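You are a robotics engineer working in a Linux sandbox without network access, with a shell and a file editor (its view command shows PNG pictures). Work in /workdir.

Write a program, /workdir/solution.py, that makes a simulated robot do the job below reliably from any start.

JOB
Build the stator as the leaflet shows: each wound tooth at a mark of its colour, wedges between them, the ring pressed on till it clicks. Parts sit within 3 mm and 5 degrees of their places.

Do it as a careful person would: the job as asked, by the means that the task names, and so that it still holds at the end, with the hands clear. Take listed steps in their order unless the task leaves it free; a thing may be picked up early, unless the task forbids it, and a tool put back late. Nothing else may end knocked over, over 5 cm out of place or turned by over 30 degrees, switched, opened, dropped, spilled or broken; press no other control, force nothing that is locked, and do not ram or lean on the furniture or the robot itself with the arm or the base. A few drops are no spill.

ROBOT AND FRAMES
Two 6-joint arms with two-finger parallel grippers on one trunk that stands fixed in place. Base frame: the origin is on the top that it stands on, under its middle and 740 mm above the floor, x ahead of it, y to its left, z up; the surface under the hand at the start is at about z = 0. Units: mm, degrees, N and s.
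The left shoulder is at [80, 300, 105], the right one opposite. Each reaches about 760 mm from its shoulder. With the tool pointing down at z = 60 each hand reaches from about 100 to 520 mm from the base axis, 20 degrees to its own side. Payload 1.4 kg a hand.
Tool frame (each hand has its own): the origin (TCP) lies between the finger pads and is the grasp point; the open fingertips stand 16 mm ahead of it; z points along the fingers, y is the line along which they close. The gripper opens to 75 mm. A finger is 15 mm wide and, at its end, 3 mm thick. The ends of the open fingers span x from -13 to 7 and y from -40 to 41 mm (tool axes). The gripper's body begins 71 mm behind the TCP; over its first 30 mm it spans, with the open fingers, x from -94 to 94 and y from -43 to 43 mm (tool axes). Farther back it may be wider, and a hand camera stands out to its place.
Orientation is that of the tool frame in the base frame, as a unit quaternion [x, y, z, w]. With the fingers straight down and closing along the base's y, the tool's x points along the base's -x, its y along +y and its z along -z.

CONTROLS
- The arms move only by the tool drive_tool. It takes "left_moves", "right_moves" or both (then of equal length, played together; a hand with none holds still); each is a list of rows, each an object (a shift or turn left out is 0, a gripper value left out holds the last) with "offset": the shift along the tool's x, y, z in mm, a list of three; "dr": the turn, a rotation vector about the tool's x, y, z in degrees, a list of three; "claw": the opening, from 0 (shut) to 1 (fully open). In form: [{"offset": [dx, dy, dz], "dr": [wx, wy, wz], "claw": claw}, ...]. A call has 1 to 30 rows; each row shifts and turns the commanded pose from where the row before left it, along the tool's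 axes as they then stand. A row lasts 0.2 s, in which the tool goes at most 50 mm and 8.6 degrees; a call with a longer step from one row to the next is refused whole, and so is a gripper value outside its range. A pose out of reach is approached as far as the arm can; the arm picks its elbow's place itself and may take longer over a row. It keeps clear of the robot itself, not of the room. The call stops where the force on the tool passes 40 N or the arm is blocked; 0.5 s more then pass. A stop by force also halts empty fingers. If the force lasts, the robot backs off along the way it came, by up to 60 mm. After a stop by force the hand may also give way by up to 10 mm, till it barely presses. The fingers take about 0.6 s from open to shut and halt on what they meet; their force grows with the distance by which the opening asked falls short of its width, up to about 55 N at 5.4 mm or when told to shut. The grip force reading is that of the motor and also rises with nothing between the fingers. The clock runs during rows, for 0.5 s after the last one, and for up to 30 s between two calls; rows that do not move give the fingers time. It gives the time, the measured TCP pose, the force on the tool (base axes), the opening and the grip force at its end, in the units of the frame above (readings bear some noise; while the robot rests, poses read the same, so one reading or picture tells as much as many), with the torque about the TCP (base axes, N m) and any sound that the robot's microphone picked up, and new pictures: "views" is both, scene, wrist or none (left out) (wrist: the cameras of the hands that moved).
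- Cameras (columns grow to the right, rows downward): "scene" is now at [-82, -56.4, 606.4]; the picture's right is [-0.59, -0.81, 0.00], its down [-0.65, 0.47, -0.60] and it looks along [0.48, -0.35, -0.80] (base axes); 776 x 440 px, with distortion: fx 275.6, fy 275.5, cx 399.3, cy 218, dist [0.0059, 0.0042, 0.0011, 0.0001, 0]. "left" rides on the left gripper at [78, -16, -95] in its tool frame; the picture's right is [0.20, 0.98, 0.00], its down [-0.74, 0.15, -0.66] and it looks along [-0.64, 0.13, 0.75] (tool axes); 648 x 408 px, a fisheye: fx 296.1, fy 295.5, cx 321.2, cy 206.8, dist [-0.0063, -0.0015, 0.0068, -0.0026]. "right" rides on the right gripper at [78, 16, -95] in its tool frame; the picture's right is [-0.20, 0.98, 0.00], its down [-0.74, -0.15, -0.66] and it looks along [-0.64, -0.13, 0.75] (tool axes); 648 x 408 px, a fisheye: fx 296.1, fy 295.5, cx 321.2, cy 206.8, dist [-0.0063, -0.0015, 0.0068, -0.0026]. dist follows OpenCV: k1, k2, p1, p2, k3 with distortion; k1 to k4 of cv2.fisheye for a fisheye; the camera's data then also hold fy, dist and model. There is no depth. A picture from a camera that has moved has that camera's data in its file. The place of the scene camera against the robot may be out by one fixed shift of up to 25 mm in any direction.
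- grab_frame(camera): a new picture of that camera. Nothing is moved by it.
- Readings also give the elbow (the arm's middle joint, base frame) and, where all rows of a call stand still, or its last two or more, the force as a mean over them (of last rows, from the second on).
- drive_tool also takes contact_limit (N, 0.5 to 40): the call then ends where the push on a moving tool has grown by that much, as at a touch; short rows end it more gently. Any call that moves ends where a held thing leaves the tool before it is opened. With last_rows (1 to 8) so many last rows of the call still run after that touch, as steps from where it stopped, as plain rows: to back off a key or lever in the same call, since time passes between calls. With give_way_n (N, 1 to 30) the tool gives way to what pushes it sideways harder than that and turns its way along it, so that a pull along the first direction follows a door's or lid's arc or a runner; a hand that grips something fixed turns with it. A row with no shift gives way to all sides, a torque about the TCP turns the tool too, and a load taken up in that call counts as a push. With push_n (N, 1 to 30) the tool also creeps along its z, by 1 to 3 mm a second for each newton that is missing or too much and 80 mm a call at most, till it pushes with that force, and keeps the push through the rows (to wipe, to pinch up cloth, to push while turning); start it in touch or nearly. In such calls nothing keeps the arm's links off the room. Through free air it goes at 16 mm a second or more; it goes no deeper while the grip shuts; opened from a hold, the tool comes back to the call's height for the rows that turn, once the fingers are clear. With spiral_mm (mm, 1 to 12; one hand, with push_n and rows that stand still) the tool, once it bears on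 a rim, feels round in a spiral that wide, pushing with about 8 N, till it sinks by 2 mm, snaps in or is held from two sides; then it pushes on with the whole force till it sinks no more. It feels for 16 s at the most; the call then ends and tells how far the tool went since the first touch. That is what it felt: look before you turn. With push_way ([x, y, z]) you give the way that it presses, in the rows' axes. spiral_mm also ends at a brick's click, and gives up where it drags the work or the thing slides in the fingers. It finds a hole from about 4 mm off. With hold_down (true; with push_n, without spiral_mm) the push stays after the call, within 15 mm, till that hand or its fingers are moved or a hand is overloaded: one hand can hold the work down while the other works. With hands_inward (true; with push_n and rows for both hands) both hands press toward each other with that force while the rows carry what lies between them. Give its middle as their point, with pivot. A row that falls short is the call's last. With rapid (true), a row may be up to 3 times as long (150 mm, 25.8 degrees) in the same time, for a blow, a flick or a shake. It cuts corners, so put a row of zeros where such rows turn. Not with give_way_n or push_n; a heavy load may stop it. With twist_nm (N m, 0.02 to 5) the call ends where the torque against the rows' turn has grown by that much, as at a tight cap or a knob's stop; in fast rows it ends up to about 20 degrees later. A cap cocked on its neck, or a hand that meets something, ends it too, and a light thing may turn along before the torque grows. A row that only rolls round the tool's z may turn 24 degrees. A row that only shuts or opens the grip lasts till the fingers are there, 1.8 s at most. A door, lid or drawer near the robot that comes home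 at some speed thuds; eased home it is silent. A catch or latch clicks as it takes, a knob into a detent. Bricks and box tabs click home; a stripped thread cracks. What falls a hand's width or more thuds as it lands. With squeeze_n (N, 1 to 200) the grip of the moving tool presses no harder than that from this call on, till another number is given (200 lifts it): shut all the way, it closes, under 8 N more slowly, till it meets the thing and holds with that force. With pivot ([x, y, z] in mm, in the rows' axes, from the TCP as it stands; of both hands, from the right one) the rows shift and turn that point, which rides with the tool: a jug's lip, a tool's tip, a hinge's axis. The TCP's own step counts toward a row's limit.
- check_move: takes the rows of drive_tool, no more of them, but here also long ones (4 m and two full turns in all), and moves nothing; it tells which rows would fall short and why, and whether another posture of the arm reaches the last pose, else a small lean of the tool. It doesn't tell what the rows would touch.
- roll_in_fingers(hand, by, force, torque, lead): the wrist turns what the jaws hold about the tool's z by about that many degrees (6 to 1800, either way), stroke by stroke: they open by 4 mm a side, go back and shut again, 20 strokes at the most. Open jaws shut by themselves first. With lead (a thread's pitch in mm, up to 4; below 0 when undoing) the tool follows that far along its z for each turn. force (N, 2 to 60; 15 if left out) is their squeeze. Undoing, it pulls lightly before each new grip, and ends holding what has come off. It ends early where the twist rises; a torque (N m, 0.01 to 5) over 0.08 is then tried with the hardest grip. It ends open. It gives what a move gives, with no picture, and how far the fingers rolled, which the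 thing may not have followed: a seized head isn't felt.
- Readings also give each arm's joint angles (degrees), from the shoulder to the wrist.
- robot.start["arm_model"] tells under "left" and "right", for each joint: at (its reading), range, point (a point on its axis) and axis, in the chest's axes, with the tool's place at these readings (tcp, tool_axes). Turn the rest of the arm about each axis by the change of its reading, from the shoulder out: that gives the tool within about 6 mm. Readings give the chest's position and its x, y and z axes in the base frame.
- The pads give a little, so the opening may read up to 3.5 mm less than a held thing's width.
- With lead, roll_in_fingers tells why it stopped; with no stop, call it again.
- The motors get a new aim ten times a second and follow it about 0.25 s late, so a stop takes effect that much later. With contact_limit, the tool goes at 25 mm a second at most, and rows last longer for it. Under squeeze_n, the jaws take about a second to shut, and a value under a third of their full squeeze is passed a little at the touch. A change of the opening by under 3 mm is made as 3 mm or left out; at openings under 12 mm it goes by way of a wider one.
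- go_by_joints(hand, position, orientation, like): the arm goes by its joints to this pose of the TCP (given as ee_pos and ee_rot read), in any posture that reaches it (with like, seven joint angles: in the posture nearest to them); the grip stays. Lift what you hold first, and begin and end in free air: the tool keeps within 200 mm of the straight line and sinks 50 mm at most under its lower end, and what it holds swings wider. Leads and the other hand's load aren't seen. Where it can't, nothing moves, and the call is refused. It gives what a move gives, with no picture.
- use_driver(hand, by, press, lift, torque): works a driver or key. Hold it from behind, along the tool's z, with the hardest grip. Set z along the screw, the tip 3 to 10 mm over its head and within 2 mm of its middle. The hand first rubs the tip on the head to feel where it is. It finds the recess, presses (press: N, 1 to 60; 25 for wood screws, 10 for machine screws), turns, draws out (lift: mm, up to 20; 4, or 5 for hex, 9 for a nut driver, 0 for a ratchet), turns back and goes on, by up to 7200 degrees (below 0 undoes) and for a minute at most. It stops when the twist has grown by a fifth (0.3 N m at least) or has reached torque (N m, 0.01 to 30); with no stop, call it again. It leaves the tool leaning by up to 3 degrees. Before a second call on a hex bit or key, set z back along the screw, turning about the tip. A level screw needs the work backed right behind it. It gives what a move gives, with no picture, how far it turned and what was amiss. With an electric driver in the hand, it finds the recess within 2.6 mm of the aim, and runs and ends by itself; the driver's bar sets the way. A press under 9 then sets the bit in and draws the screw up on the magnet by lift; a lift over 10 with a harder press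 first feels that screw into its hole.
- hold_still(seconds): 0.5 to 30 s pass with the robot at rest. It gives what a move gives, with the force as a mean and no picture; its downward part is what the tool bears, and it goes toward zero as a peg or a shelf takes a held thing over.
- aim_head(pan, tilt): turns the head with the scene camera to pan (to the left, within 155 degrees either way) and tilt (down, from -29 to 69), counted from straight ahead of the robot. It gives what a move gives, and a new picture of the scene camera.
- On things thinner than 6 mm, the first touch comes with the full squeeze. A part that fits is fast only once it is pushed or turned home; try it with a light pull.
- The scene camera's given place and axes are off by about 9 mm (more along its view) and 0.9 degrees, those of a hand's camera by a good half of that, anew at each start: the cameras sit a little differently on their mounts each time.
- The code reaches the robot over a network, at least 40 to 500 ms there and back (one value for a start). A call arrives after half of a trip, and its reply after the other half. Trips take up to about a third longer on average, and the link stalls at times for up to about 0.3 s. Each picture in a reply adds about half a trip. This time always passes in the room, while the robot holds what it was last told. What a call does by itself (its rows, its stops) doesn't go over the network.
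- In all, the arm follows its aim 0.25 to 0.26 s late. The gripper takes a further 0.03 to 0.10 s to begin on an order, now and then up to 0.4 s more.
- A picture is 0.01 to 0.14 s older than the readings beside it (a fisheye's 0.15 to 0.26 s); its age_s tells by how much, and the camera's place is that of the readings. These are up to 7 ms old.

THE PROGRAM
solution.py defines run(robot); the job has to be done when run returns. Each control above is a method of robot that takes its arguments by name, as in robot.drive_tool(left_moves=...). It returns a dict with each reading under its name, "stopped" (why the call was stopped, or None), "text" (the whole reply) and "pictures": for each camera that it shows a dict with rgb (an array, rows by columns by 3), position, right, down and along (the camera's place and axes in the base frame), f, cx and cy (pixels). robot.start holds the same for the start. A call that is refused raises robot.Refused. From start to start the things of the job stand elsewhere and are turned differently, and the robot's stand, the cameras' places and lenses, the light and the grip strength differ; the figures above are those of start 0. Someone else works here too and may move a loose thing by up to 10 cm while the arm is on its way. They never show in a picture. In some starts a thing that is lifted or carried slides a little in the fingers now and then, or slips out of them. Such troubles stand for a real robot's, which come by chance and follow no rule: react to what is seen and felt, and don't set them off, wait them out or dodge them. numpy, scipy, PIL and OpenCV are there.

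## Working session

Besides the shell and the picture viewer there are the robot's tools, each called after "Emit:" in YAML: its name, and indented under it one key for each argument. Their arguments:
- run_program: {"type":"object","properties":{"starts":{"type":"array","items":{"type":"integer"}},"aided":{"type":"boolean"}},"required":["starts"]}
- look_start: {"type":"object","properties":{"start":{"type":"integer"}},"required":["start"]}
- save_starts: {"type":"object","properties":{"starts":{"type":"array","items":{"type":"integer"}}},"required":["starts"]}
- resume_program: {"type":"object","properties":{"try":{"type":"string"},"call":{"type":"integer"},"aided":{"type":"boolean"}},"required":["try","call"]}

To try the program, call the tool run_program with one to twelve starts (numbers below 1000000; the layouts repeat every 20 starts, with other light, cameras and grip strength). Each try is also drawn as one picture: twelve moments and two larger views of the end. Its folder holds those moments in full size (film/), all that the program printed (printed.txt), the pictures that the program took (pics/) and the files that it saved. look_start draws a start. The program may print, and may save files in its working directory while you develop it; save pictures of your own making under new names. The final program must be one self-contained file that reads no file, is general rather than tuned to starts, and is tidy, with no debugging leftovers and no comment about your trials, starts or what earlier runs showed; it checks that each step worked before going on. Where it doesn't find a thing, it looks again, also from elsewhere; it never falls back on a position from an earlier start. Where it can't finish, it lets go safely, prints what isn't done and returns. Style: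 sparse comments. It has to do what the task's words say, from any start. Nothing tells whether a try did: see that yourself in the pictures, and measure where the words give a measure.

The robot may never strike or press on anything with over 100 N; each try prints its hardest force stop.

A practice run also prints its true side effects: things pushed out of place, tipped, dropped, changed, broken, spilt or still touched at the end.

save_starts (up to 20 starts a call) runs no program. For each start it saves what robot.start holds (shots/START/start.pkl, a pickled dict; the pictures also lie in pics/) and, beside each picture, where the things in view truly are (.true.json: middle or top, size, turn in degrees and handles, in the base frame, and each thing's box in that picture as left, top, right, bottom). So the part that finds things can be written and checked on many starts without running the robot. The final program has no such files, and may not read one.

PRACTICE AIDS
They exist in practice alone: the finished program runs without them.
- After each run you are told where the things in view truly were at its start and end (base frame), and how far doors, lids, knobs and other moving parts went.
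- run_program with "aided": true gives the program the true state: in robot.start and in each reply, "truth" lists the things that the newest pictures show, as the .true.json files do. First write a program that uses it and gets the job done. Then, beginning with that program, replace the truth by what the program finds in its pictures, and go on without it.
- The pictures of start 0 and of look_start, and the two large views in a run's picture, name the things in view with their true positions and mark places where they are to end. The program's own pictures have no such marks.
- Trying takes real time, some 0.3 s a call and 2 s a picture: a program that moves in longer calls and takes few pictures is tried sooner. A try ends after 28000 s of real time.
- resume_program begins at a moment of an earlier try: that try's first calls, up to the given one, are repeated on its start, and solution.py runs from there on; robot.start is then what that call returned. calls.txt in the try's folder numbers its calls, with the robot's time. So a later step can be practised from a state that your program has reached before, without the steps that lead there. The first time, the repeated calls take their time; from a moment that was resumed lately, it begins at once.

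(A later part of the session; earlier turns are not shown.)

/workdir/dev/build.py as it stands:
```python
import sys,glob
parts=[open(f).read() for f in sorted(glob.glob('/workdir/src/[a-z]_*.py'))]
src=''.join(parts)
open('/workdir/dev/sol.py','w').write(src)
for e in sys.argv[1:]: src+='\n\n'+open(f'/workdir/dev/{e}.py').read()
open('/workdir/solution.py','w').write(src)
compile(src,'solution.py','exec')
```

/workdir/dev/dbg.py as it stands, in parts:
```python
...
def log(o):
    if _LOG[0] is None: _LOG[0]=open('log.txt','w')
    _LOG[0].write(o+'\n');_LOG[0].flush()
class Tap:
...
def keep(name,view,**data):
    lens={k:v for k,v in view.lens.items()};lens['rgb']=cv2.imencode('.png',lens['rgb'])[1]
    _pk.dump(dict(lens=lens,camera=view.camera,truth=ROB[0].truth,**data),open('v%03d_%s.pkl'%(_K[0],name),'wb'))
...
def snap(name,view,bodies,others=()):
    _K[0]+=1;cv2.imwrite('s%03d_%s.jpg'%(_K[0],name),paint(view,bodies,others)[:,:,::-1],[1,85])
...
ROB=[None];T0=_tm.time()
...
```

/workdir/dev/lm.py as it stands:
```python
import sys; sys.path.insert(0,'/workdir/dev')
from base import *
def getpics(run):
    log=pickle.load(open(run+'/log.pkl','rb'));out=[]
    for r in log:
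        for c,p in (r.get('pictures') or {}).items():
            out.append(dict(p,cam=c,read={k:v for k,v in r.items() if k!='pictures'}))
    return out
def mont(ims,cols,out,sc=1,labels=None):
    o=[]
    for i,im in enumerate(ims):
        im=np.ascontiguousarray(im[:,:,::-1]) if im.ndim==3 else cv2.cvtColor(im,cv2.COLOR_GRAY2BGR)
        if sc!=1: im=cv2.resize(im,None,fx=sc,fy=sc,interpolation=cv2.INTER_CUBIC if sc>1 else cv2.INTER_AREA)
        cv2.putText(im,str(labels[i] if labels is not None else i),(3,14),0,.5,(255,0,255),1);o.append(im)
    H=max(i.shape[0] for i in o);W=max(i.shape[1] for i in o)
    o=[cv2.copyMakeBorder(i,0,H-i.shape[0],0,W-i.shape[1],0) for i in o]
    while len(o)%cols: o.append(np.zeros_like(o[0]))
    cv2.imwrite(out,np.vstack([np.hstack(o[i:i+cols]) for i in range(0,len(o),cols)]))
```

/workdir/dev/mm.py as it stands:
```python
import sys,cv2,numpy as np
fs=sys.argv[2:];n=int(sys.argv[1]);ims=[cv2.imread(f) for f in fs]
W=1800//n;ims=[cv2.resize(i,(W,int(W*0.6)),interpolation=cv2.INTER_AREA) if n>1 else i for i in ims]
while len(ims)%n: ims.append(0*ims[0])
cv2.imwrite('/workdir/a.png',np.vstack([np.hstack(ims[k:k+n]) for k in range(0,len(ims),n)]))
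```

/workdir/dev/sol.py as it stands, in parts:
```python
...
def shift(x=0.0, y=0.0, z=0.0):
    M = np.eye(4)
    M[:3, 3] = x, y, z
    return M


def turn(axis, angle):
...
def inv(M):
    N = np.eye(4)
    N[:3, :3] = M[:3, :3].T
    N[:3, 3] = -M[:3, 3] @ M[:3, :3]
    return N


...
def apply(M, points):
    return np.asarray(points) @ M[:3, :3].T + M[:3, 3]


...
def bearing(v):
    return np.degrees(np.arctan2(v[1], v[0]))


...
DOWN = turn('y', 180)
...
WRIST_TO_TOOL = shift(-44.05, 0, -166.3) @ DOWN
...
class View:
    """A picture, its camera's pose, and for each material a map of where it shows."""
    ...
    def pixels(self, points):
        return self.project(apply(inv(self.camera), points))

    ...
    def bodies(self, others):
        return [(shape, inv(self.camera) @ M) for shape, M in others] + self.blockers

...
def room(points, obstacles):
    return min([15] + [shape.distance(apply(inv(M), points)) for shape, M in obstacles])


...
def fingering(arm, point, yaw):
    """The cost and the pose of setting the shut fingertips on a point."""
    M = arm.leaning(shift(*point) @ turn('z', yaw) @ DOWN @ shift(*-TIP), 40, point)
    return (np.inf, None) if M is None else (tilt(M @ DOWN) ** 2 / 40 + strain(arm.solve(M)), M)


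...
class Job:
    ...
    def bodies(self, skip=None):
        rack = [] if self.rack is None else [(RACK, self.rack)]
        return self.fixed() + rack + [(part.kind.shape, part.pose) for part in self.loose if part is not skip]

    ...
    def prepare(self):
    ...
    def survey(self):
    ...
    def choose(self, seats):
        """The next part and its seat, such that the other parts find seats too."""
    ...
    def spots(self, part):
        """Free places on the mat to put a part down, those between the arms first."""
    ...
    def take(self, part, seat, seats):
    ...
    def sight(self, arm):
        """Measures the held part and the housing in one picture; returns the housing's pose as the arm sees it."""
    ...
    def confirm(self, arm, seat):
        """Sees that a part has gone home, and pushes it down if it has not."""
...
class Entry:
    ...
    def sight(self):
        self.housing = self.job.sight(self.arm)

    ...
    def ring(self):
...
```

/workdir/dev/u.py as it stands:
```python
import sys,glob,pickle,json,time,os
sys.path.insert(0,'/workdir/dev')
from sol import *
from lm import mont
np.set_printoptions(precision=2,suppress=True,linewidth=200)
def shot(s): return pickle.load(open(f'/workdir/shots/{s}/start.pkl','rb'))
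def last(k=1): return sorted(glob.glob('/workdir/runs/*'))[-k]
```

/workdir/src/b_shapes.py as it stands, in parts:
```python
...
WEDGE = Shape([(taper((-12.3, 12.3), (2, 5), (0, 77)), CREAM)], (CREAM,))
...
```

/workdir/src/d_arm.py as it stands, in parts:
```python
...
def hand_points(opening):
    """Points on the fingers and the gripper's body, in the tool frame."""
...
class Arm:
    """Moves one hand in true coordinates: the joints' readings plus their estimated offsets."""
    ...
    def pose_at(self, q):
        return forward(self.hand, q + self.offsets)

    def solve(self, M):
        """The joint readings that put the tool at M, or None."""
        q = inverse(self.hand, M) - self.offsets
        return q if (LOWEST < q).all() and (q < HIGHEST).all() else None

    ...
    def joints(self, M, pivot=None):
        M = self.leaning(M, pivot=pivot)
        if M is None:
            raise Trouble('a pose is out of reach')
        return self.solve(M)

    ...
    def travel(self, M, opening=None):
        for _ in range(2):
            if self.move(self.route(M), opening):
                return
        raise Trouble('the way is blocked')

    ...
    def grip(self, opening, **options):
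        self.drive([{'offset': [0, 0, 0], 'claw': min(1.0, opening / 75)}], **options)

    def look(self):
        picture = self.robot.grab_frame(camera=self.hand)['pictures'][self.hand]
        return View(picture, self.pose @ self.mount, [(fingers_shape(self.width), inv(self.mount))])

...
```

```bash
cd /workdir; grep -an "" runs/028_start22/log.txt | sed -n '/#216 /,/#24[5-9] /p' | cut -c1-200 | cut -d: -f2- | head -24; grep -a "stance" runs/028_start2[27]/log.txt | cut -c1-200; echo; grep -av "out of reach" runs/028_start32/log.txt | sed -n '/^#38[0-9] /,$p' | cut -c1-220 | tail -32; grep -a "^#1[3-6][0-9] " runs/028_start22/log.txt | grep -aE "plan|inspect" | tail -12 | cut -c1-170; python dev/mm.py 2 runs/028_start22/s04[45]*.jpg runs/028_start32/film/$(ls runs/028_start32/film | tail -1) runs/028_start22/film/$(ls runs/028_start22/film | tail -1); ls runs/028_start22/film
```

```text
runs/028_start22/log.txt:#506 s96 831s stance left -10.36 0.22 [-3.6 25.3 81.1 74.2 -0.5 -36.5] [82.0 1.0 20.9]
runs/028_start27/log.txt:#484 s84 658s stance left -10.62 0.29 [-3.9 25.3 81.3 73.9 -0.3 -36.7] [80.1 -1.0 19.6]

#380 s68 441s check every row is in reach
#380 s68 441s plan wedge [166.2 -0.0] left w25 cost 0.0 roll -82 tilt 1 -> seat -100
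#382 s69 444s rack 0.51 [144.0 47.8 0.3 -0.4 1.7 -72.4] wedge 0.58/26 0.43/18
#383 s69 444s check every row is in reach
#383 s69 444s plan wedge [160.9 -1.5] left w25 cost 0.0 roll -82 tilt 1 -> seat -100
#387 s69 446s grip w 23.4 off [-0.2 0.2 1.7]
#390 s70 451s sight 0.87 0.84 dhold [0.2 2.4 2.7 1.5 1.3 -0.1] dH [1.6 -0.0 0.2]
#392 s71 453s sight 0.90 0.77 dhold [-0.1 0.1 0.5 -0.3 -0.1 0.1] dH [-1.9 -1.2 0.1]
#402 s71 463s down depth 9.4 of 48.5 nose [13.1 1.3] rot [1.1 -3.2 -0.5] F [-3.9 -4.2 26.2]
#404 s72 465s sight 0.96 0.73 dhold [0.0 -0.3 0.3 -0.5 -0.1 -0.3] dH [-1.1 5.1 -0.1]
#412 s73 471s sight 0.94 0.74 dhold [0.2 -0.1 -0.2 0.1 -0.1 -0.0] dH [-0.6 4.8 0.0]
#427 s73 485s down depth 9.1 of 48.4 nose [11.9 3.1] rot [0.8 -3.5 -0.0] F [-0.5 -3.1 32.8]
#429 s74 487s sight 0.88 0.71 dhold [0.3 -0.7 0.1 -0.8 -0.4 -0.2] dH [-2.5 9.1 -4.7]
#437 s75 494s sight 0.90 0.69 dhold [0.1 -0.1 -0.2 0.2 -0.1 0.1] dH [-3.4 8.9 -4.9]
   #449 stops so far: 1, the hardest at 42 N | stopped in row 1 (left hand): the force on the tool passed its limit at 42 N (the readings are from after the stop); the commanded pose is now the measured one
   #450 stops so far: 1, the hardest at 42 N
   #451 stops so far: 1, the hardest at 42 N
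   #452 stops so far: 1, the hardest at 42 N
#452 s75 508s down depth 0.0 of 48.6 nose [12.7 7.8] rot [2.5 -4.3 -0.1] F [1.3 -0.7 24.5]
#454 s76 510s trouble the wedge does not go in @[414.2 202.5 138.3]
#455 s76 511s end filled [3, 3, 3, 7, 0] clicked False t 524  tooth min [-0.3 -0.8 0.0 -2.1 0.0] max [0.4 0.8 0.0 -0.1 0.0] wedge min [-3.4 -0.4 0.0 -2.1 0.0] max [7.6 9.7 68.0 -0.1 2.0]
#150 s26 237s plan yellow tooth [235.4 428.4] left w38 cost 11.9 roll -113 tilt 20 -> seat 40
#152 s27 241s inspect 0.54 [235.1 429.4 -2.7] yaw -10 tilt 0 moved 1
#153 s27 243s plan yellow tooth [235.7 429.2] left w38 cost 14.8 roll -115 tilt 14 -> seat 40
#155 s28 245s inspect 0.53 [233.0 429.3 -1.2] yaw -10 tilt 1 moved 2
#156 s28 247s plan yellow tooth [234.1 428.9] left w38 cost 12.0 roll -113 tilt 20 -> seat 40
#158 s29 249s inspect 0.53 [235.9 428.7 -2.5] yaw -10 tilt 0 moved 3
#159 s29 250s plan yellow tooth [236.4 428.6] left w38 cost 15.0 roll -115 tilt 14 -> seat 40
#161 s30 252s inspect 0.52 [233.2 429.8 -1.3] yaw -11 tilt 1 moved 3
#162 s30 254s plan yellow tooth [234.2 429.3] left w38 cost 11.5 roll -113 tilt 21 -> seat 40
#164 s31 255s inspect 0.53 [235.7 428.9 -2.4] yaw -10 tilt 0 moved 3
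#165 s31 257s plan yellow tooth [236.3 428.8] left w38 cost 14.9 roll -115 tilt 14 -> seat 40
#167 s32 259s inspect 0.52 [233.2 429.8 -1.4] yaw -10 tilt 1 moved 3
00_0s.png
01_34s.png
02_68s.png
03_96s.png
04_140s.png
05_215s.png
06_298s.png
07_409s.png
08_566s.png
09_663s.png
10_781s.png
11_884s.png
```

View /workdir/a.png

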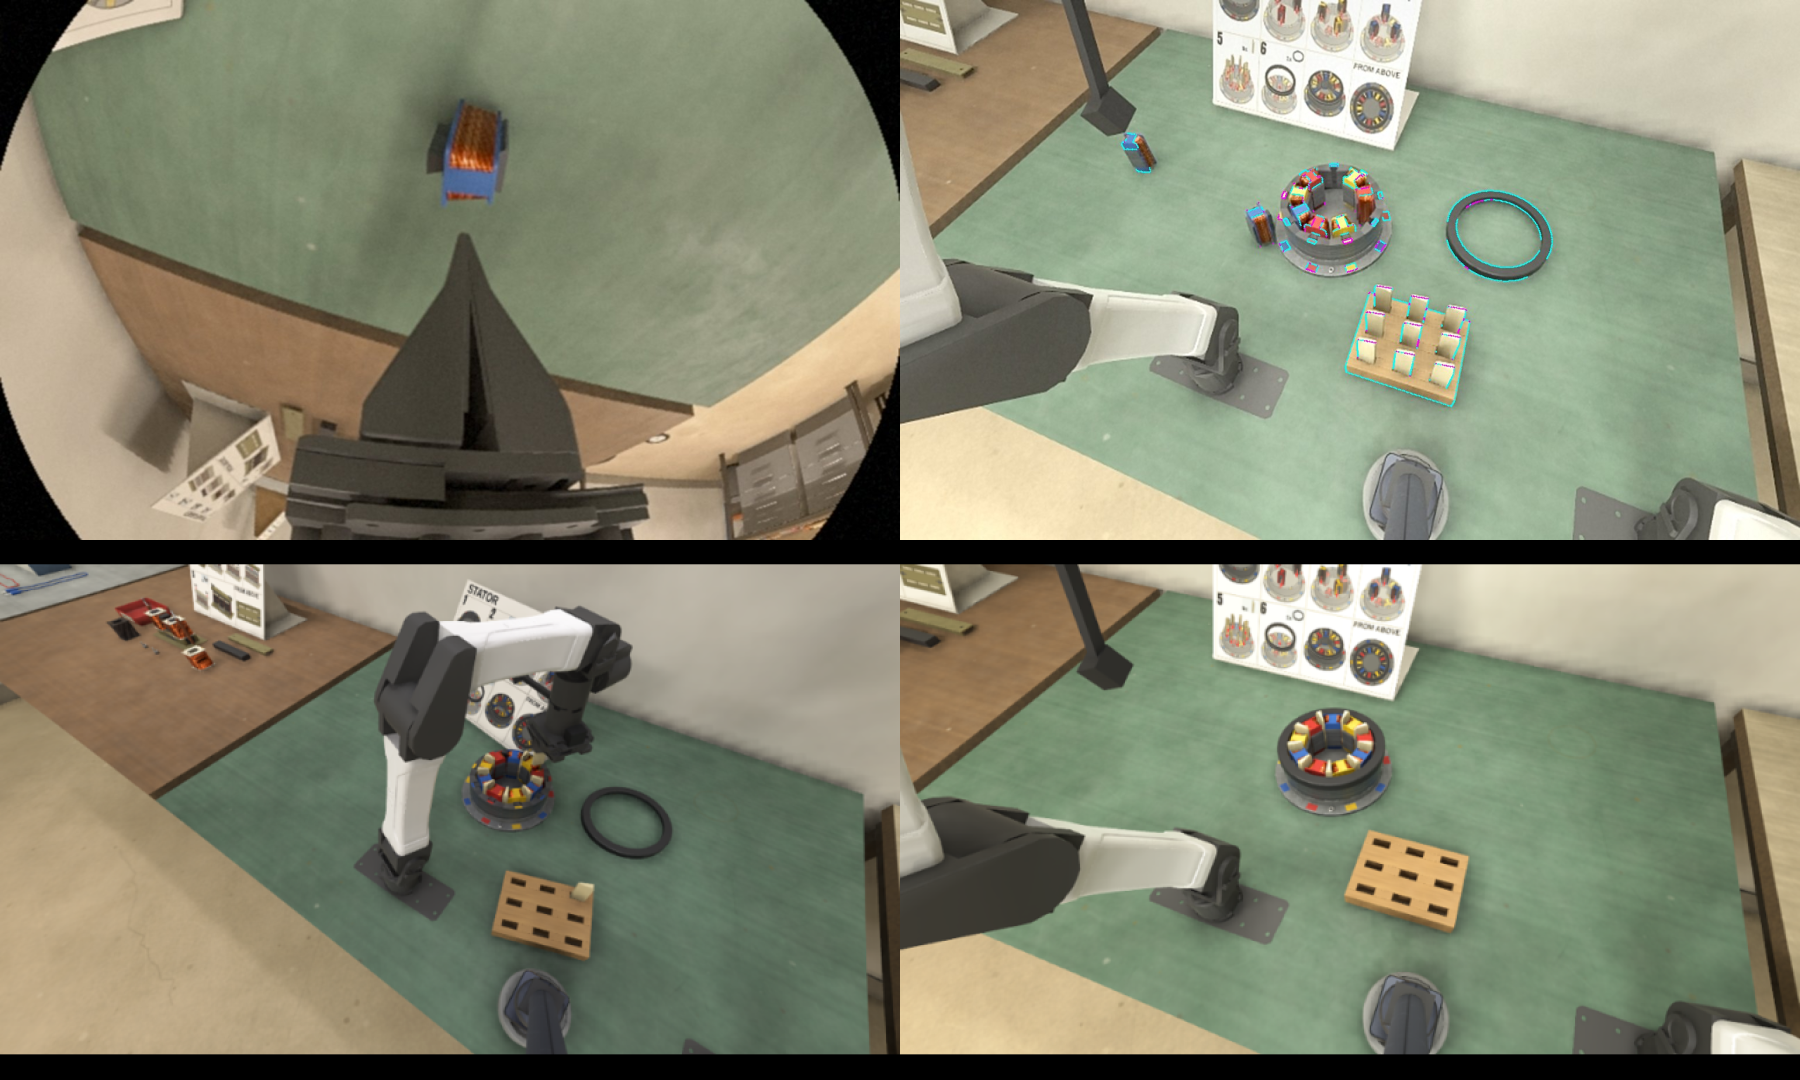

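```bash
cd /workdir; export OMP_NUM_THREADS=1; grep -a "#50[4-9] " runs/028_start22/log.txt | cut -c1-250; sed -n '500,512p' runs/028_start22/calls.txt | tr '\n' ';'; echo; for s in 22 27 32; do grep -aE "plan wedge|down|confirm|pushed" runs/028_start$s/log.txt | awk '/plan wedge/{f=1} f' | grep -av plan | sed -E 's/^#[0-9]+ s[0-9]+ [0-9]+s //; s/confirm 0.[0-9]+ ([0-9]+) ([0-9]+) .* at/   C \1 \2/' | awk '/^down/{l=$0;next} {print l " ||" $0; l=""}' | cut -c12-170 | head -10; done; python dev/mm.py 2 runs/028_start32/s07[1236]*.jpg
```

```text
#504 s96 828s ring 0.96 0.82 at [-0.4 -0.2 -1.3 -0.2 0.1 -0.0] dH [-1.3 -1.8 1.2]
#506 s96 831s stance left -10.36 0.22 [-3.6 25.3 81.1 74.2 -0.5 -36.5] [82.0 1.0 20.9]
   #507 right hand out of reach, approached as far as the arm can: row 25 (row 25: the arm would meet the other arm; short by 39.0 mm and 5.0 degrees) | the right forearm leant on something, up to 6 N
   #508 right hand out of reach, approached as far as the arm can: row 1 (row 1: the arm would meet the other arm; short by 35.0 mm and 4.0 degrees)
#509 s96 836s end filled [3, 3, 3, 9, 1] clicked False t 873  tooth min [-0.9 -0.3 0.0 0.2 0.0] max [0.5 0.4 0.0 1.2 0.0] wedge min [-1.1 -0.6 0.0 -0.8 0.0] max [2.1 0.8 0.0 1.2 0.0]
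500 851.8 s drive_tool;501 852.2 s grab_frame;502 858.8 s drive_tool;503 862.1 s drive_tool;504 862.5 s grab_frame;505 865.0 s drive_tool;506 866.3 s drive_tool;507 872.2 s drive_tool;508 873.3 s drive_tool;509 873.7 s grab_frame;510 875.0 s drive_tool;511 878.5 s drive_tool;512 884.0 s drive_tool;
50.1 of 50.3 nose [-2.1 -0.5] rot [0.0 0.2 -0.3] F [1.6 -0.3 0.5] ||   C 91 96 [-0.3 1.0 2.3 -1.1 -0.6 0.5] TRUE z 47.0 dyaw -0 tilt 0
51.5 of 49.8 nose [-1.1 0.5] rot [0.4 -0.3 0.3] F [-0.8 -1.7 1.8] ||   C 89 33 [0.9 0.1 -1.3 -0.2 1.1 -0.0] TRUE z 47.0 dyaw -0 tilt 0
53.2 of 50.9 nose [-0.5 0.7] rot [0.5 -0.1 0.3] F [0.5 -1.3 0.3] ||   C 95 32 [0.5 0.0 -0.9 -0.1 0.9 0.1] TRUE z 47.0 dyaw -0 tilt 0
54.8 of 54.1 nose [1.0 0.5] rot [0.1 -0.1 0.4] F [-0.7 -0.3 1.6] ||   C 85 89 [-0.2 1.0 2.4 -1.2 -0.3 0.8] TRUE z 47.0 dyaw 1 tilt 0
49.9 of 50.5 nose [-0.7 -0.2] rot [0.0 -0.1 0.1] F [0.3 0.0 1.1] ||   C 84 21 [-0.2 -0.3 -0.9 0.2 0.1 -0.6] TRUE z 47.0 dyaw 1 tilt 0
52.7 of 51.8 nose [-1.3 -0.6] rot [0.4 0.5 -0.3] F [0.5 0.9 0.8] ||   C 83 27 [-0.6 -0.1 1.1 -0.0 -0.1 -1.4]
52.4 of 51.8 nose [-0.9 1.1] rot [-0.1 0.0 0.3] F [0.1 -0.1 1.2] ||   C 83 88 [-0.5 -1.1 3.0 1.2 -0.1 -1.7] TRUE z 47.0 dyaw -1 tilt 0
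.01 -0.48 [2.5 -0.2 11.6]
91 [-0.5 -0.0 -1.6 0.2 -0.7 -1.8] TRUE z 47.0 dyaw -1 tilt 0
52.0 of 51.3 nose [-0.1 -1.0] rot [0.0 0.4 -0.1] F [0.7 -0.2 1.3] ||   C 85 20 [0.1 -0.1 -1.1 0.1 0.5 -0.4]
55.3 of 53.7 nose [-0.6 -0.9] rot [-0.2 0.2 0.2] F [0.4 -0.7 0.8] ||   C 74 83 [-0.2 0.9 2.6 -1.0 -0.4 1.7] TRUE z 47.0 dyaw 1 tilt 0
.62 0.89 [-0.2 2.5 14.2]
80 [-0.1 -0.3 -0.6 -0.3 -0.3 1.0] TRUE z 47.0 dyaw 0 tilt 0
51.8 of 52.0 nose [-1.3 -0.3] rot [-0.3 -0.1 -0.5] F [0.6 0.5 1.1] ||   C 95 95 [-0.1 0.2 -0.9 -0.1 -0.3 0.5] TRUE z 47.0 dyaw -1 tilt 0
52.6 of 50.9 nose [0.4 -0.2] rot [0.2 0.1 -0.3] F [-0.6 -0.4 -0.2] ||   C 89 24 [-0.7 -0.2 -0.3 0.1 -0.4 -0.3] TRUE z 47.0 dyaw -1 tilt 0
50.4 of 49.9 nose [-2.5 -0.1] rot [0.1 0.3 -0.0] F [-0.8 -0.2 1.0] ||   C 91 30 [0.5 0.1 -1.3 -0.2 0.9 -0.2] TRUE z 47.0 dyaw -2 tilt 0
48.7 of 49.9 nose [-2.6 -0.3] rot [0.1 0.1 0.3] F [-0.1 -1.1 1.4] ||   C 97 51 [0.5 0.1 -0.4 -0.2 0.5 -0.0] TRUE z 47.0 dyaw -1 tilt 0
46.9 of 47.3 nose [0.5 -0.1] rot [-0.1 -0.5 0.1] F [0.8 -1.3 2.6] ||   C 94 46 [0.1 -0.1 -1.0 -0.0 0.3 -0.5]
50.0 of 50.8 nose [0.5 1.0] rot [-0.0 -0.2 0.5] F [0.5 -0.6 0.7] ||   C 83 79 [-1.0 -0.4 0.2 0.3 -0.6 -1.4] TRUE z 47.0 dyaw -2 tilt 0
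47.0 of 47.8 nose [-1.0 -0.4] rot [0.1 0.1 -0.3] F [1.6 0.6 1.4] ||   C 97 50 [-0.1 0.1 -0.8 -0.2 0.1 -0.8] TRUE z 47.0 dyaw -2 tilt 0
50.6 of 50.6 nose [-0.0 -1.1] rot [-0.3 0.3 -0.1] F [-0.6 -0.7 1.0] ||   C 84 84 [0.4 0.3 -0.0 -0.2 -0.1 -0.7] TRUE z 47.0 dyaw -2 tilt 0
49.6 of 48.6 nose [0.5 -0.5] rot [-0.2 -0.2 -0.1] F [-0.6 -0.6 1.8] ||   C 95 24 [-0.1 -0.1 -0.2 -0.0 0.2 0.3] TRUE z 47.0 dyaw -0 tilt 0
53.4 of 52.6 nose [0.3 -2.5] rot [-0.3 -0.2 0.5] F [0.7 0.0 3.3] ||   C 86 87 [-0.5 0.8 2.5 -0.7 -1.0 0.8] TRUE z 47.0 dyaw -1 tilt 0
.53 -1.12 [1.4 -2.8 17.8]
99 [0.6 0.5 1.4 -0.0 0.9 -0.6] TRUE z 47.0 dyaw -1 tilt 0
49.8 of 48.4 nose [0.1 -0.6] rot [0.1 -0.0 0.5] F [-1.9 0.9 1.3] ||   C 100 28 [0.1 0.0 -0.6 -0.1 0.6 -1.0] TRUE z 47.0 dyaw -1 tilt 0
47.9 of 49.2 nose [-0.8 0.4] rot [0.1 0.1 0.2] F [-0.2 -0.4 1.9] ||   C 89 20 [-0.3 -0.0 -1.1 -0.0 -0.1 -0.6] TRUE z 47.0 dyaw 0 tilt 0
45.9 of 47.8 nose [2.1 -0.1] rot [-0.2 -0.3 0.3] F [1.6 -1.2 1.2] ||   C 94 49 [-0.6 -0.5 0.6 0.5 0.1 -0.6]
48.9 of 48.3 nose [0.3 -1.6] rot [-0.3 0.0 0.1] F [-0.3 0.0 1.8] ||   C 82 8 [-1.6 -0.6 1.5 0.4 -1.1 -1.8] TRUE z 47.0 dyaw -2 tilt 0
```

View /workdir/a.png

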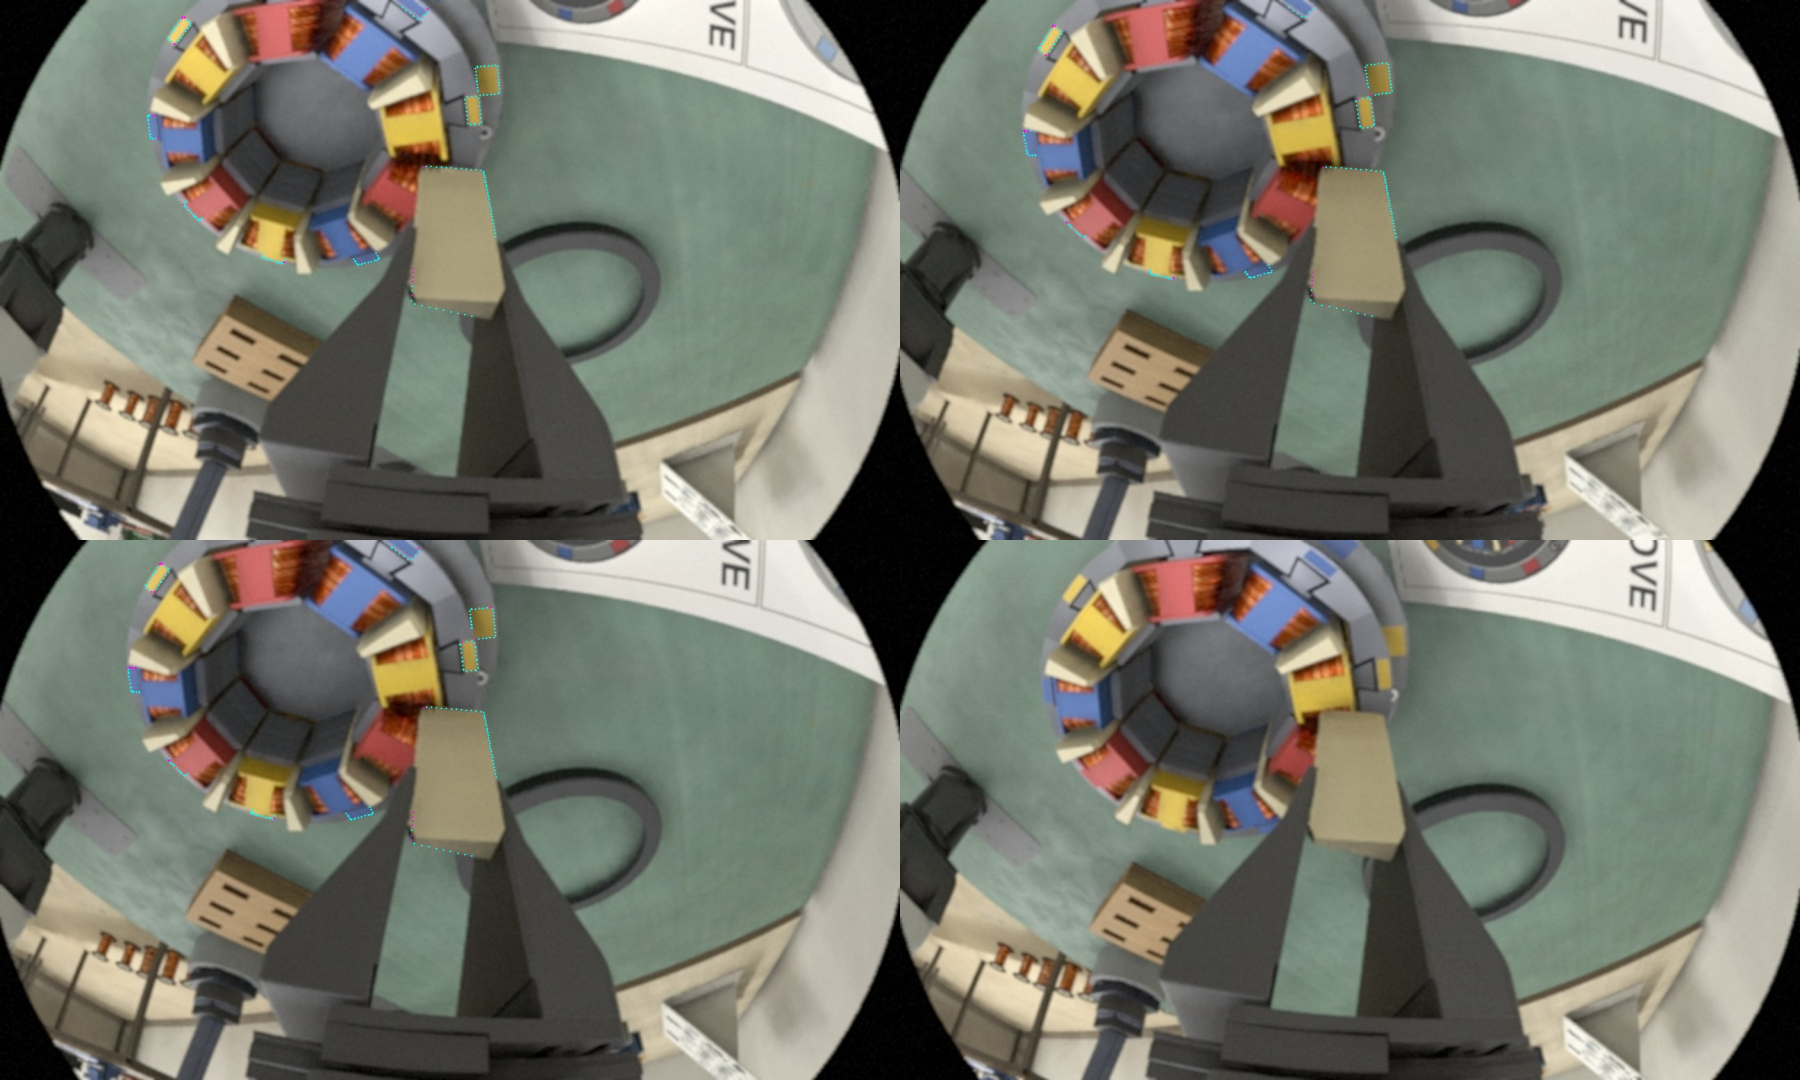

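```bash
cd /workdir/dev; export OMP_NUM_THREADS=1; cat >> u.py <<'E'
def load(f):
    d=pickle.load(open(f,'rb'))
    if d['lens']['rgb'].ndim<3: d['lens']['rgb']=cv2.imdecode(d['lens']['rgb'],1)
    return d
def crop(v,P,r=60,out=600,g=.7):
    u=v.pixels(P);A=np.float32([[2*r/out,0,u[0]-r],[0,2*r/out,u[1]-r]])
    im=cv2.warpAffine(v.rgb,A,(out,out),flags=cv2.INTER_CUBIC+cv2.WARP_INVERSE_MAP)
    return (255*np.clip(im/255,0,1)**g).astype(np.uint8),lambda Q:(v.pixels(Q)-u+r)*out/2/r
E
cat > t2.py <<'E'
from u import *
ims=[]
F=sorted(glob.glob('../runs/017_start16/v*sight.pkl'))
for f in F[::5][:3]:
    d=load(f);v=View(d['lens'],d['camera']);im,p=crop(v,apply(d['held'],(0,0,50)),75)
    for c in p(apply(d['held'],WEDGE.corners)): cv2.circle(im,tuple(c.round().astype(int)),3,(255,0,0),-1)
    ims.append(im)
F=sorted(glob.glob('../runs/028_start22/v*confirm.pkl'))
for f in F[10::3][:3]:
    d=load(f);v=View(d['lens'],d['camera']);M=d['housing']@d['seat'];im,p=crop(v,apply(M,(0,0,68)),45)
    for c in p(apply(M,WEDGE.corners)): cv2.circle(im,tuple(c.round().astype(int)),3,(255,0,0),-1)
    ims.append(im)
cv2.imwrite('../a.png',np.vstack([np.hstack(ims[:3]),np.hstack(ims[3:])])[:,:,::-1])
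E
python t2.py
```

```text
(no output)
```

View /workdir/a.png

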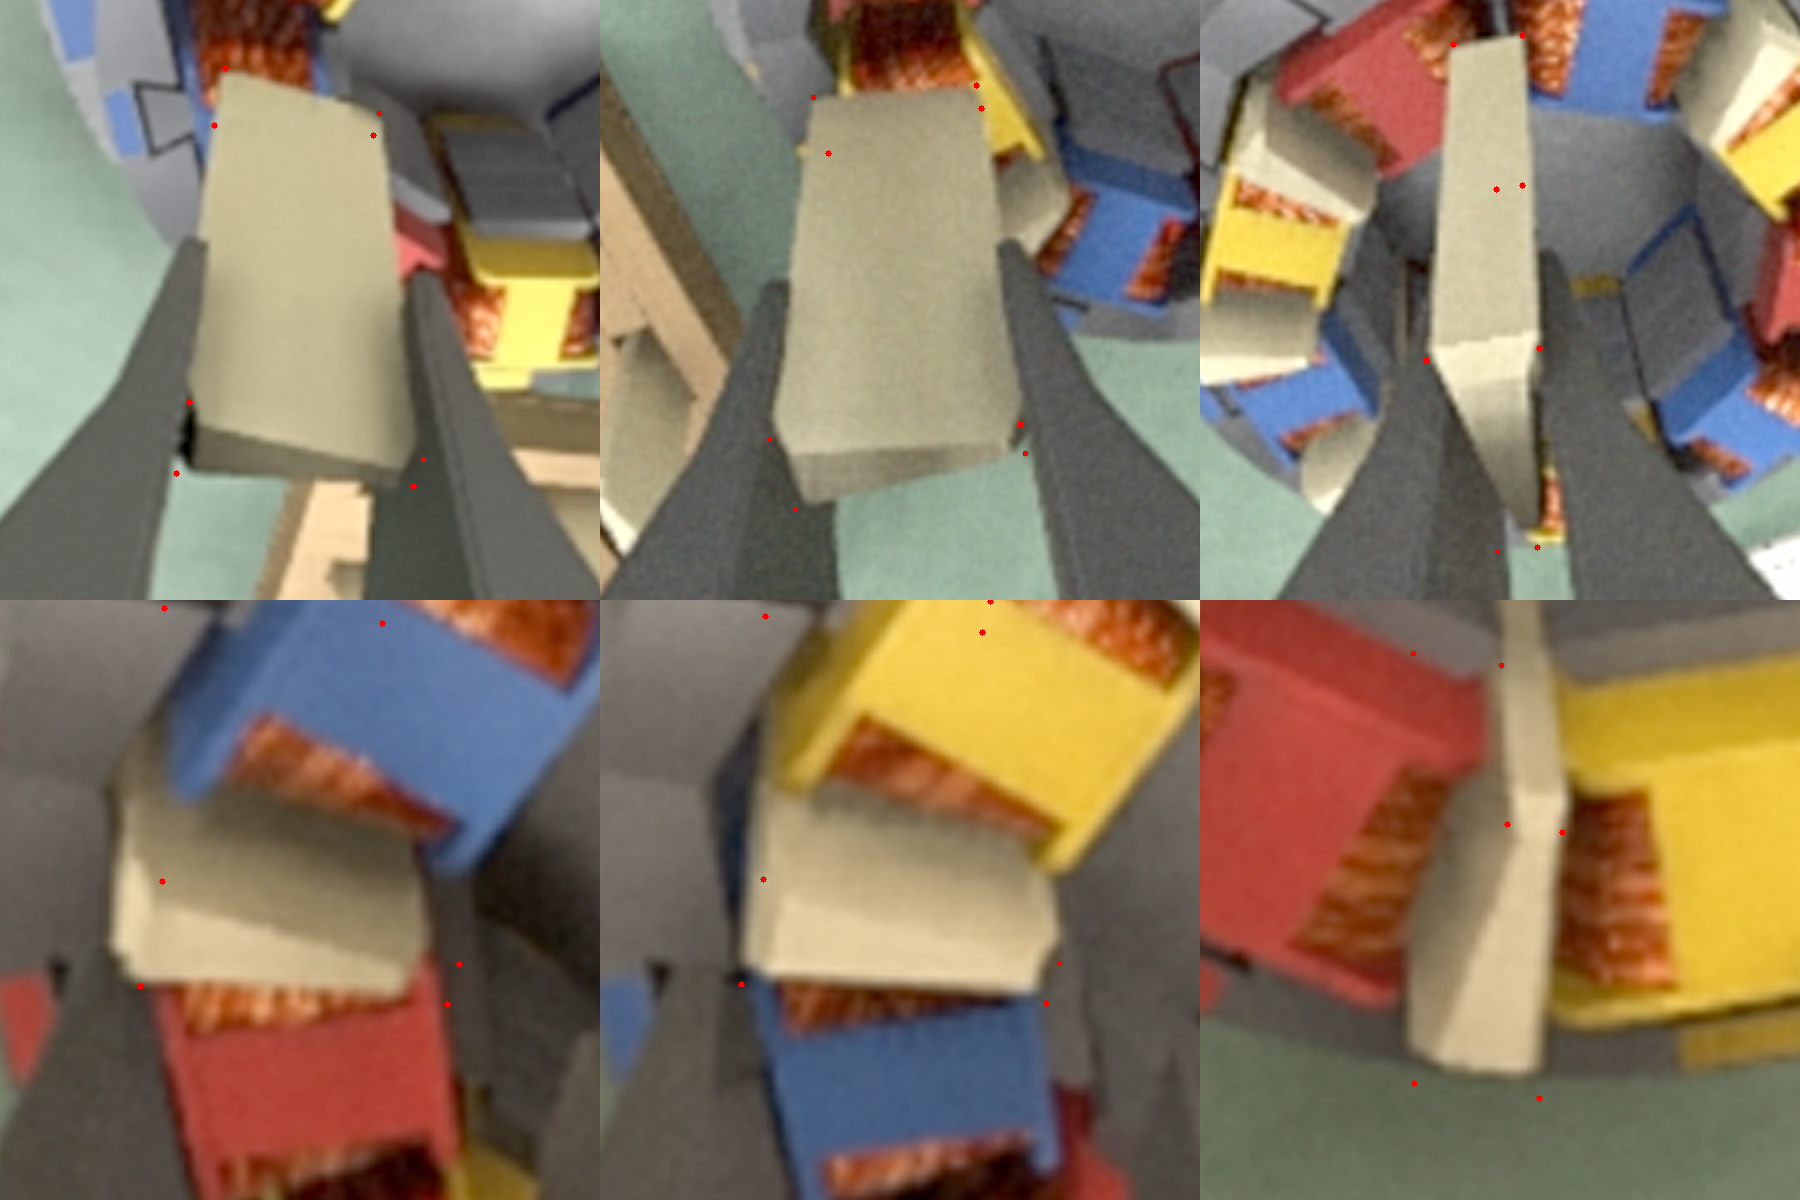

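```bash
cd /workdir; cat > dev/x_drop.py <<'E'
def run(robot):
    ROB[0]=Tap(robot);job=Job(ROB[0]);job.prepare();job.survey()
    seats=job.steps[3];spots=[(330,130),(250,330),(200,-20)]
    P=[]
    for k in range(2):
        part,seat=job.choose(seats);arm,goal=job.take(part,seat,seats)
        sp=job.spots(part)[2*k]
        M=shift(*sp,60)@turn('z',bearing(sp-arm.base[:2]))@turn('y',-40*(1-k))@inv(arm.hold)
        M=shift(*sp,100 if k==0 else 160)@turn('z',bearing(sp-arm.base[:2]))@turn('y',-40 if k==0 else -8)@DOWN
        arm.travel(arm.pose_at(arm.joints(M)));arm.held=None;arm.grip(75);robot.hold_still(seconds=1)
        v=arm.look();snap('drop',v,[]);keep('drop',v)
        t=[t for t in ROB[0].truth if 'wedge' in t['name'] and t['centre'][2]<20];log(str(t))
        if not t: continue
        c=np.array(min(t,key=lambda t:np.linalg.norm(t['centre'][:2]-sp))['centre'])
        for roll,lean,z in ((0,0,45),(-80,0,45),(80,0,45),(0,30,40),(-70,30,40),(70,30,40))[:6-3*k]:
            M=shift(c[0],c[1],z)@turn('z',bearing(c-arm.base)+roll)@turn('y',-lean)@shift(-15-lean)@DOWN
            if arm.solve(M) is None or room(apply(M,hand_points(75)),job.bodies())<10: log('skip');continue
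            arm.travel(M);v=arm.look();snap('wedge',v,[]);keep('wedge',v,c=c)
    job.survey()
E
python dev/build.py dbg x_drop; cd dev; cat > t2.py <<'E'
from u import *
d=pickle.load(open(sorted(glob.glob('../runs/028_start22/state_*.pkl'),key=lambda f:int(f.split('_')[-1][:-4]))[-1],'rb'))
st=shot(2)
class R: start=st
arms=[Arm(R,'left'),Arm(R,'right')]
for k,a in enumerate(arms): a.offsets=d['state'][6*k:6*k+6]
print(d['state'])
H=shift(*d['state'][12:14])@turn('z',d['state'][14]);ring=H@shift(z=57.2)
for arm,side in zip(arms,(-10.36,169.64)):
    for o in (90,-90,60,-60,120,-120):
        c,M=fingering(arm,apply(ring@turn('z',side),(81,0,39.3)),d['state'][14]+side+o)
        if M is not None: print(arm.hand,o,round(c,1),arm.solve(M),M[:3,3],(M@inv(WRIST_TO_TOOL))[:3,3])
E
python t2.py
```

```text
[  0.01  -0.97   0.94  -0.58   0.75   0.29   0.     0.     0.     0.     0.     0.   354.91 242.46  60.36]
left -90 0.0 [ -3.36  24.95  77.34  78.31  -0.75 -36.94] [405.06 306.12 112.5 ] [438.8 277.8 278.8]
left 60 0.0 [  7.45  14.89  90.82  74.9   -0.75 102.25] [407.83 302.16 112.5 ] [392.76 343.55 278.8 ]
left -60 0.0 [-0.41 27.01 74.38 79.22 -0.75 -9.89] [404.51 304.94 112.5 ] [447.89 297.3  278.8 ]
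left -120 0.0 [ -5.47  21.04  82.79  76.78  -0.75 -64.83] [406.12 306.86 112.5 ] [421.18 265.47 278.8 ]
right 90 8.2 [ 58.81  52.74  32.74  80.77   0.   -98.81] [298.95 178.75 112.13] [312.32 116.79 272.06]
right -90 11.5 [67.41 52.66 32.85 76.49 -0.   72.59] [302.87 174.27 111.49] [249.13 154.55 273.72]
right -60 7.8 [ 67.51  52.51  33.18  81.06   0.   102.49] [303.89 176.57 112.2 ] [246.03 149.24 271.89]
right 120 12.1 [ 59.05  52.83  32.5   76.17   0.   -69.05] [297.79 176.53 111.39] [313.62 122.93 274.09]
right -120 15.7 [66.24 52.87 32.16 72.97  0.   43.76] [301.33 172.7  110.66] [260.24 154.95 276.77]
```

Emit:
run_program:
  starts: [26]
  aided: true

```text
start 26: the program crashed; ended at 87 s after 44 calls; force stops 0; side effects: none; picture: runs/029_start26/film.png
truly, at the start (base frame, mm): red wound tooth middle [460.0, 77.0, 34.0], turned 168.0 degrees; yellow wound tooth middle [248.0, 325.0, 34.0], turned -16.0 degrees; blue wound tooth middle [432.0, 192.0, 34.0], turned -5.0 degrees; red wound tooth middle [232.0, 241.0, 34.0], turned -46.0 degrees; yellow wound tooth middle [349.0, 305.0, 34.0], turned 17.0 degrees; blue wound tooth middle [437.0, 267.0, 34.0], turned -26.0 degrees; red wound tooth middle [251.0, 84.0, 34.0], turned -28.0 degrees; yellow wound tooth middle [306.0, 240.0, 34.0], turned -153.0 degrees; blue wound tooth middle [393.0, 98.0, 34.0], turned -35.0 degrees; cream spacer wedge middle [151.0, -180.0, 45.0], turned -78.0 degrees; cream spacer wedge middle [162.0, -231.0, 45.0], turned -78.0 degrees; cream spacer wedge middle [173.0, -282.0, 45.0], turned -78.0 degrees; cream spacer wedge middle [191.0, -172.0, 45.0], turned -78.0 degrees; cream spacer wedge middle [201.0, -223.0, 45.0], turned -78.0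 degrees; cream spacer wedge middle [212.0, -274.0, 45.0], turned -78.0 degrees; cream spacer wedge middle [230.0, -164.0, 45.0], turned -78.0 degrees
truly, at the end (base frame, mm): red wound tooth middle [460.0, 77.0, 34.0], turned 168.0 degrees; yellow wound tooth middle [248.0, 325.0, 34.0], turned -16.0 degrees; blue wound tooth middle [432.0, 192.0, 34.0], turned -5.0 degrees; red wound tooth middle [232.0, 241.0, 34.0], turned -46.0 degrees; yellow wound tooth middle [349.0, 305.0, 34.0], turned 17.0 degrees; blue wound tooth middle [437.0, 267.0, 34.0], turned -26.0 degrees; red wound tooth middle [251.0, 84.0, 34.0], turned -28.0 degrees; yellow wound tooth middle [306.0, 240.0, 34.0], turned -153.0 degrees; blue wound tooth middle [393.0, 98.0, 34.0], turned -35.0 degrees; cream spacer wedge middle [151.0, -180.0, 45.0], turned -78.0 degrees; cream spacer wedge middle [111.0, -44.0, 4.0], turned -97.0 degrees; cream spacer wedge middle [240.0, -214.0, 45.0], turned -78.0 degrees; cream spacer wedge middle [251.0, -265.0, 45.0], turned -78.0 degrees; black locking ring middle [572.0, -272.0, 8.0], turned -99.0 degrees; wedge holder middle [201.0, -223.0, 14.0], turned -78.0 degrees
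Traceback (most recent call last):
  File "solution.py", line 1581, in run
    arm.travel(M);v=arm.look();snap('wedge',v,[]);keep('wedge',v,c=c)
    ~~~~~~~~~~^^^
  File "solution.py", line 594, in travel
    raise Trouble('the way is blocked')
<run_path>.Trouble: the way is blocked
```

```bash
cd /workdir/dev; export OMP_NUM_THREADS=1; tail -5 ../runs/029_start26/log.txt | cut -c1-420; cat > t2.py <<'E'
from u import *
seen={}
for f in sorted(glob.glob('../runs/02[789]_start*/v*.pkl')):
    for t in pickle.load(open(f,'rb')).get('truth') or []:
        if 'tooth' not in t['name'] and 'spacer' not in t['name']: seen.setdefault((t['name'],round(t['centre'][2])),(f,t))
for k,v in seen.items(): print(v)
E
python t2.py; ls ../runs/029_start26/s*; python mm.py 2 ../runs/029_start26/s*{drop,wedge}.jpg
```

```text
#27 s2 46s plan wedge [234.8 -164.3] right w25 cost 0.0 roll -22 tilt 0 -> seat 140
#31 s2 49s grip w 24.1 off [-0.0 0.7 -0.8]
[{'name': 'cream spacer wedge', 'centre': [111.0, -44.0, 4.0], 'size': [24.0, 10.0, 78.0], 'yaw': -97.0, 'tilt': 90, 'foot_top_z': [-3.0, 10.0]}]
   #42 right hand out of reach, approached as far as the arm can: row 20 (row 20: the arm would meet the robot's body; short by 7.0 mm and 0.0 degrees)
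   #43 right hand out of reach, approached as far as the arm can: row 11 (row 11: the arm would meet the robot's body; short by 11.0 mm and 0.0 degrees)
('../runs/027_start32/v006_confirm.pkl', {'name': 'black locking ring', 'centre': [422.0, -3.0, 8.0], 'size': [179.0, 179.0, 15.0], 'yaw': -71.0, 'tilt': 0, 'foot_top_z': [0.0, 15.0]})
('../runs/027_start32/v006_confirm.pkl', {'name': 'wedge holder', 'centre': [142.0, 50.0, 14.0], 'size': [156.0, 116.0, 28.0], 'yaw': -72.0, 'tilt': 0, 'foot_top_z': [0.0, 28.0]})
('../runs/027_start32/v006_confirm.pkl', {'name': 'leaflet', 'centre': [609.0, 402.0, 133.0], 'size': [420.0, 193.0, 265.0], 'yaw': -106.0, 'tilt': 0, 'foot_top_z': [0.0, 265.0]})
../runs/029_start26/s001_survey.jpg
../runs/029_start26/s002_rack.jpg
../runs/029_start26/s003_drop.jpg
../runs/029_start26/s004_wedge.jpg
../runs/029_start26/s005_wedge.jpg
../runs/029_start26/s006_wedge.jpg
../runs/029_start26/solution.py
../runs/029_start26/state_23.pkl
```

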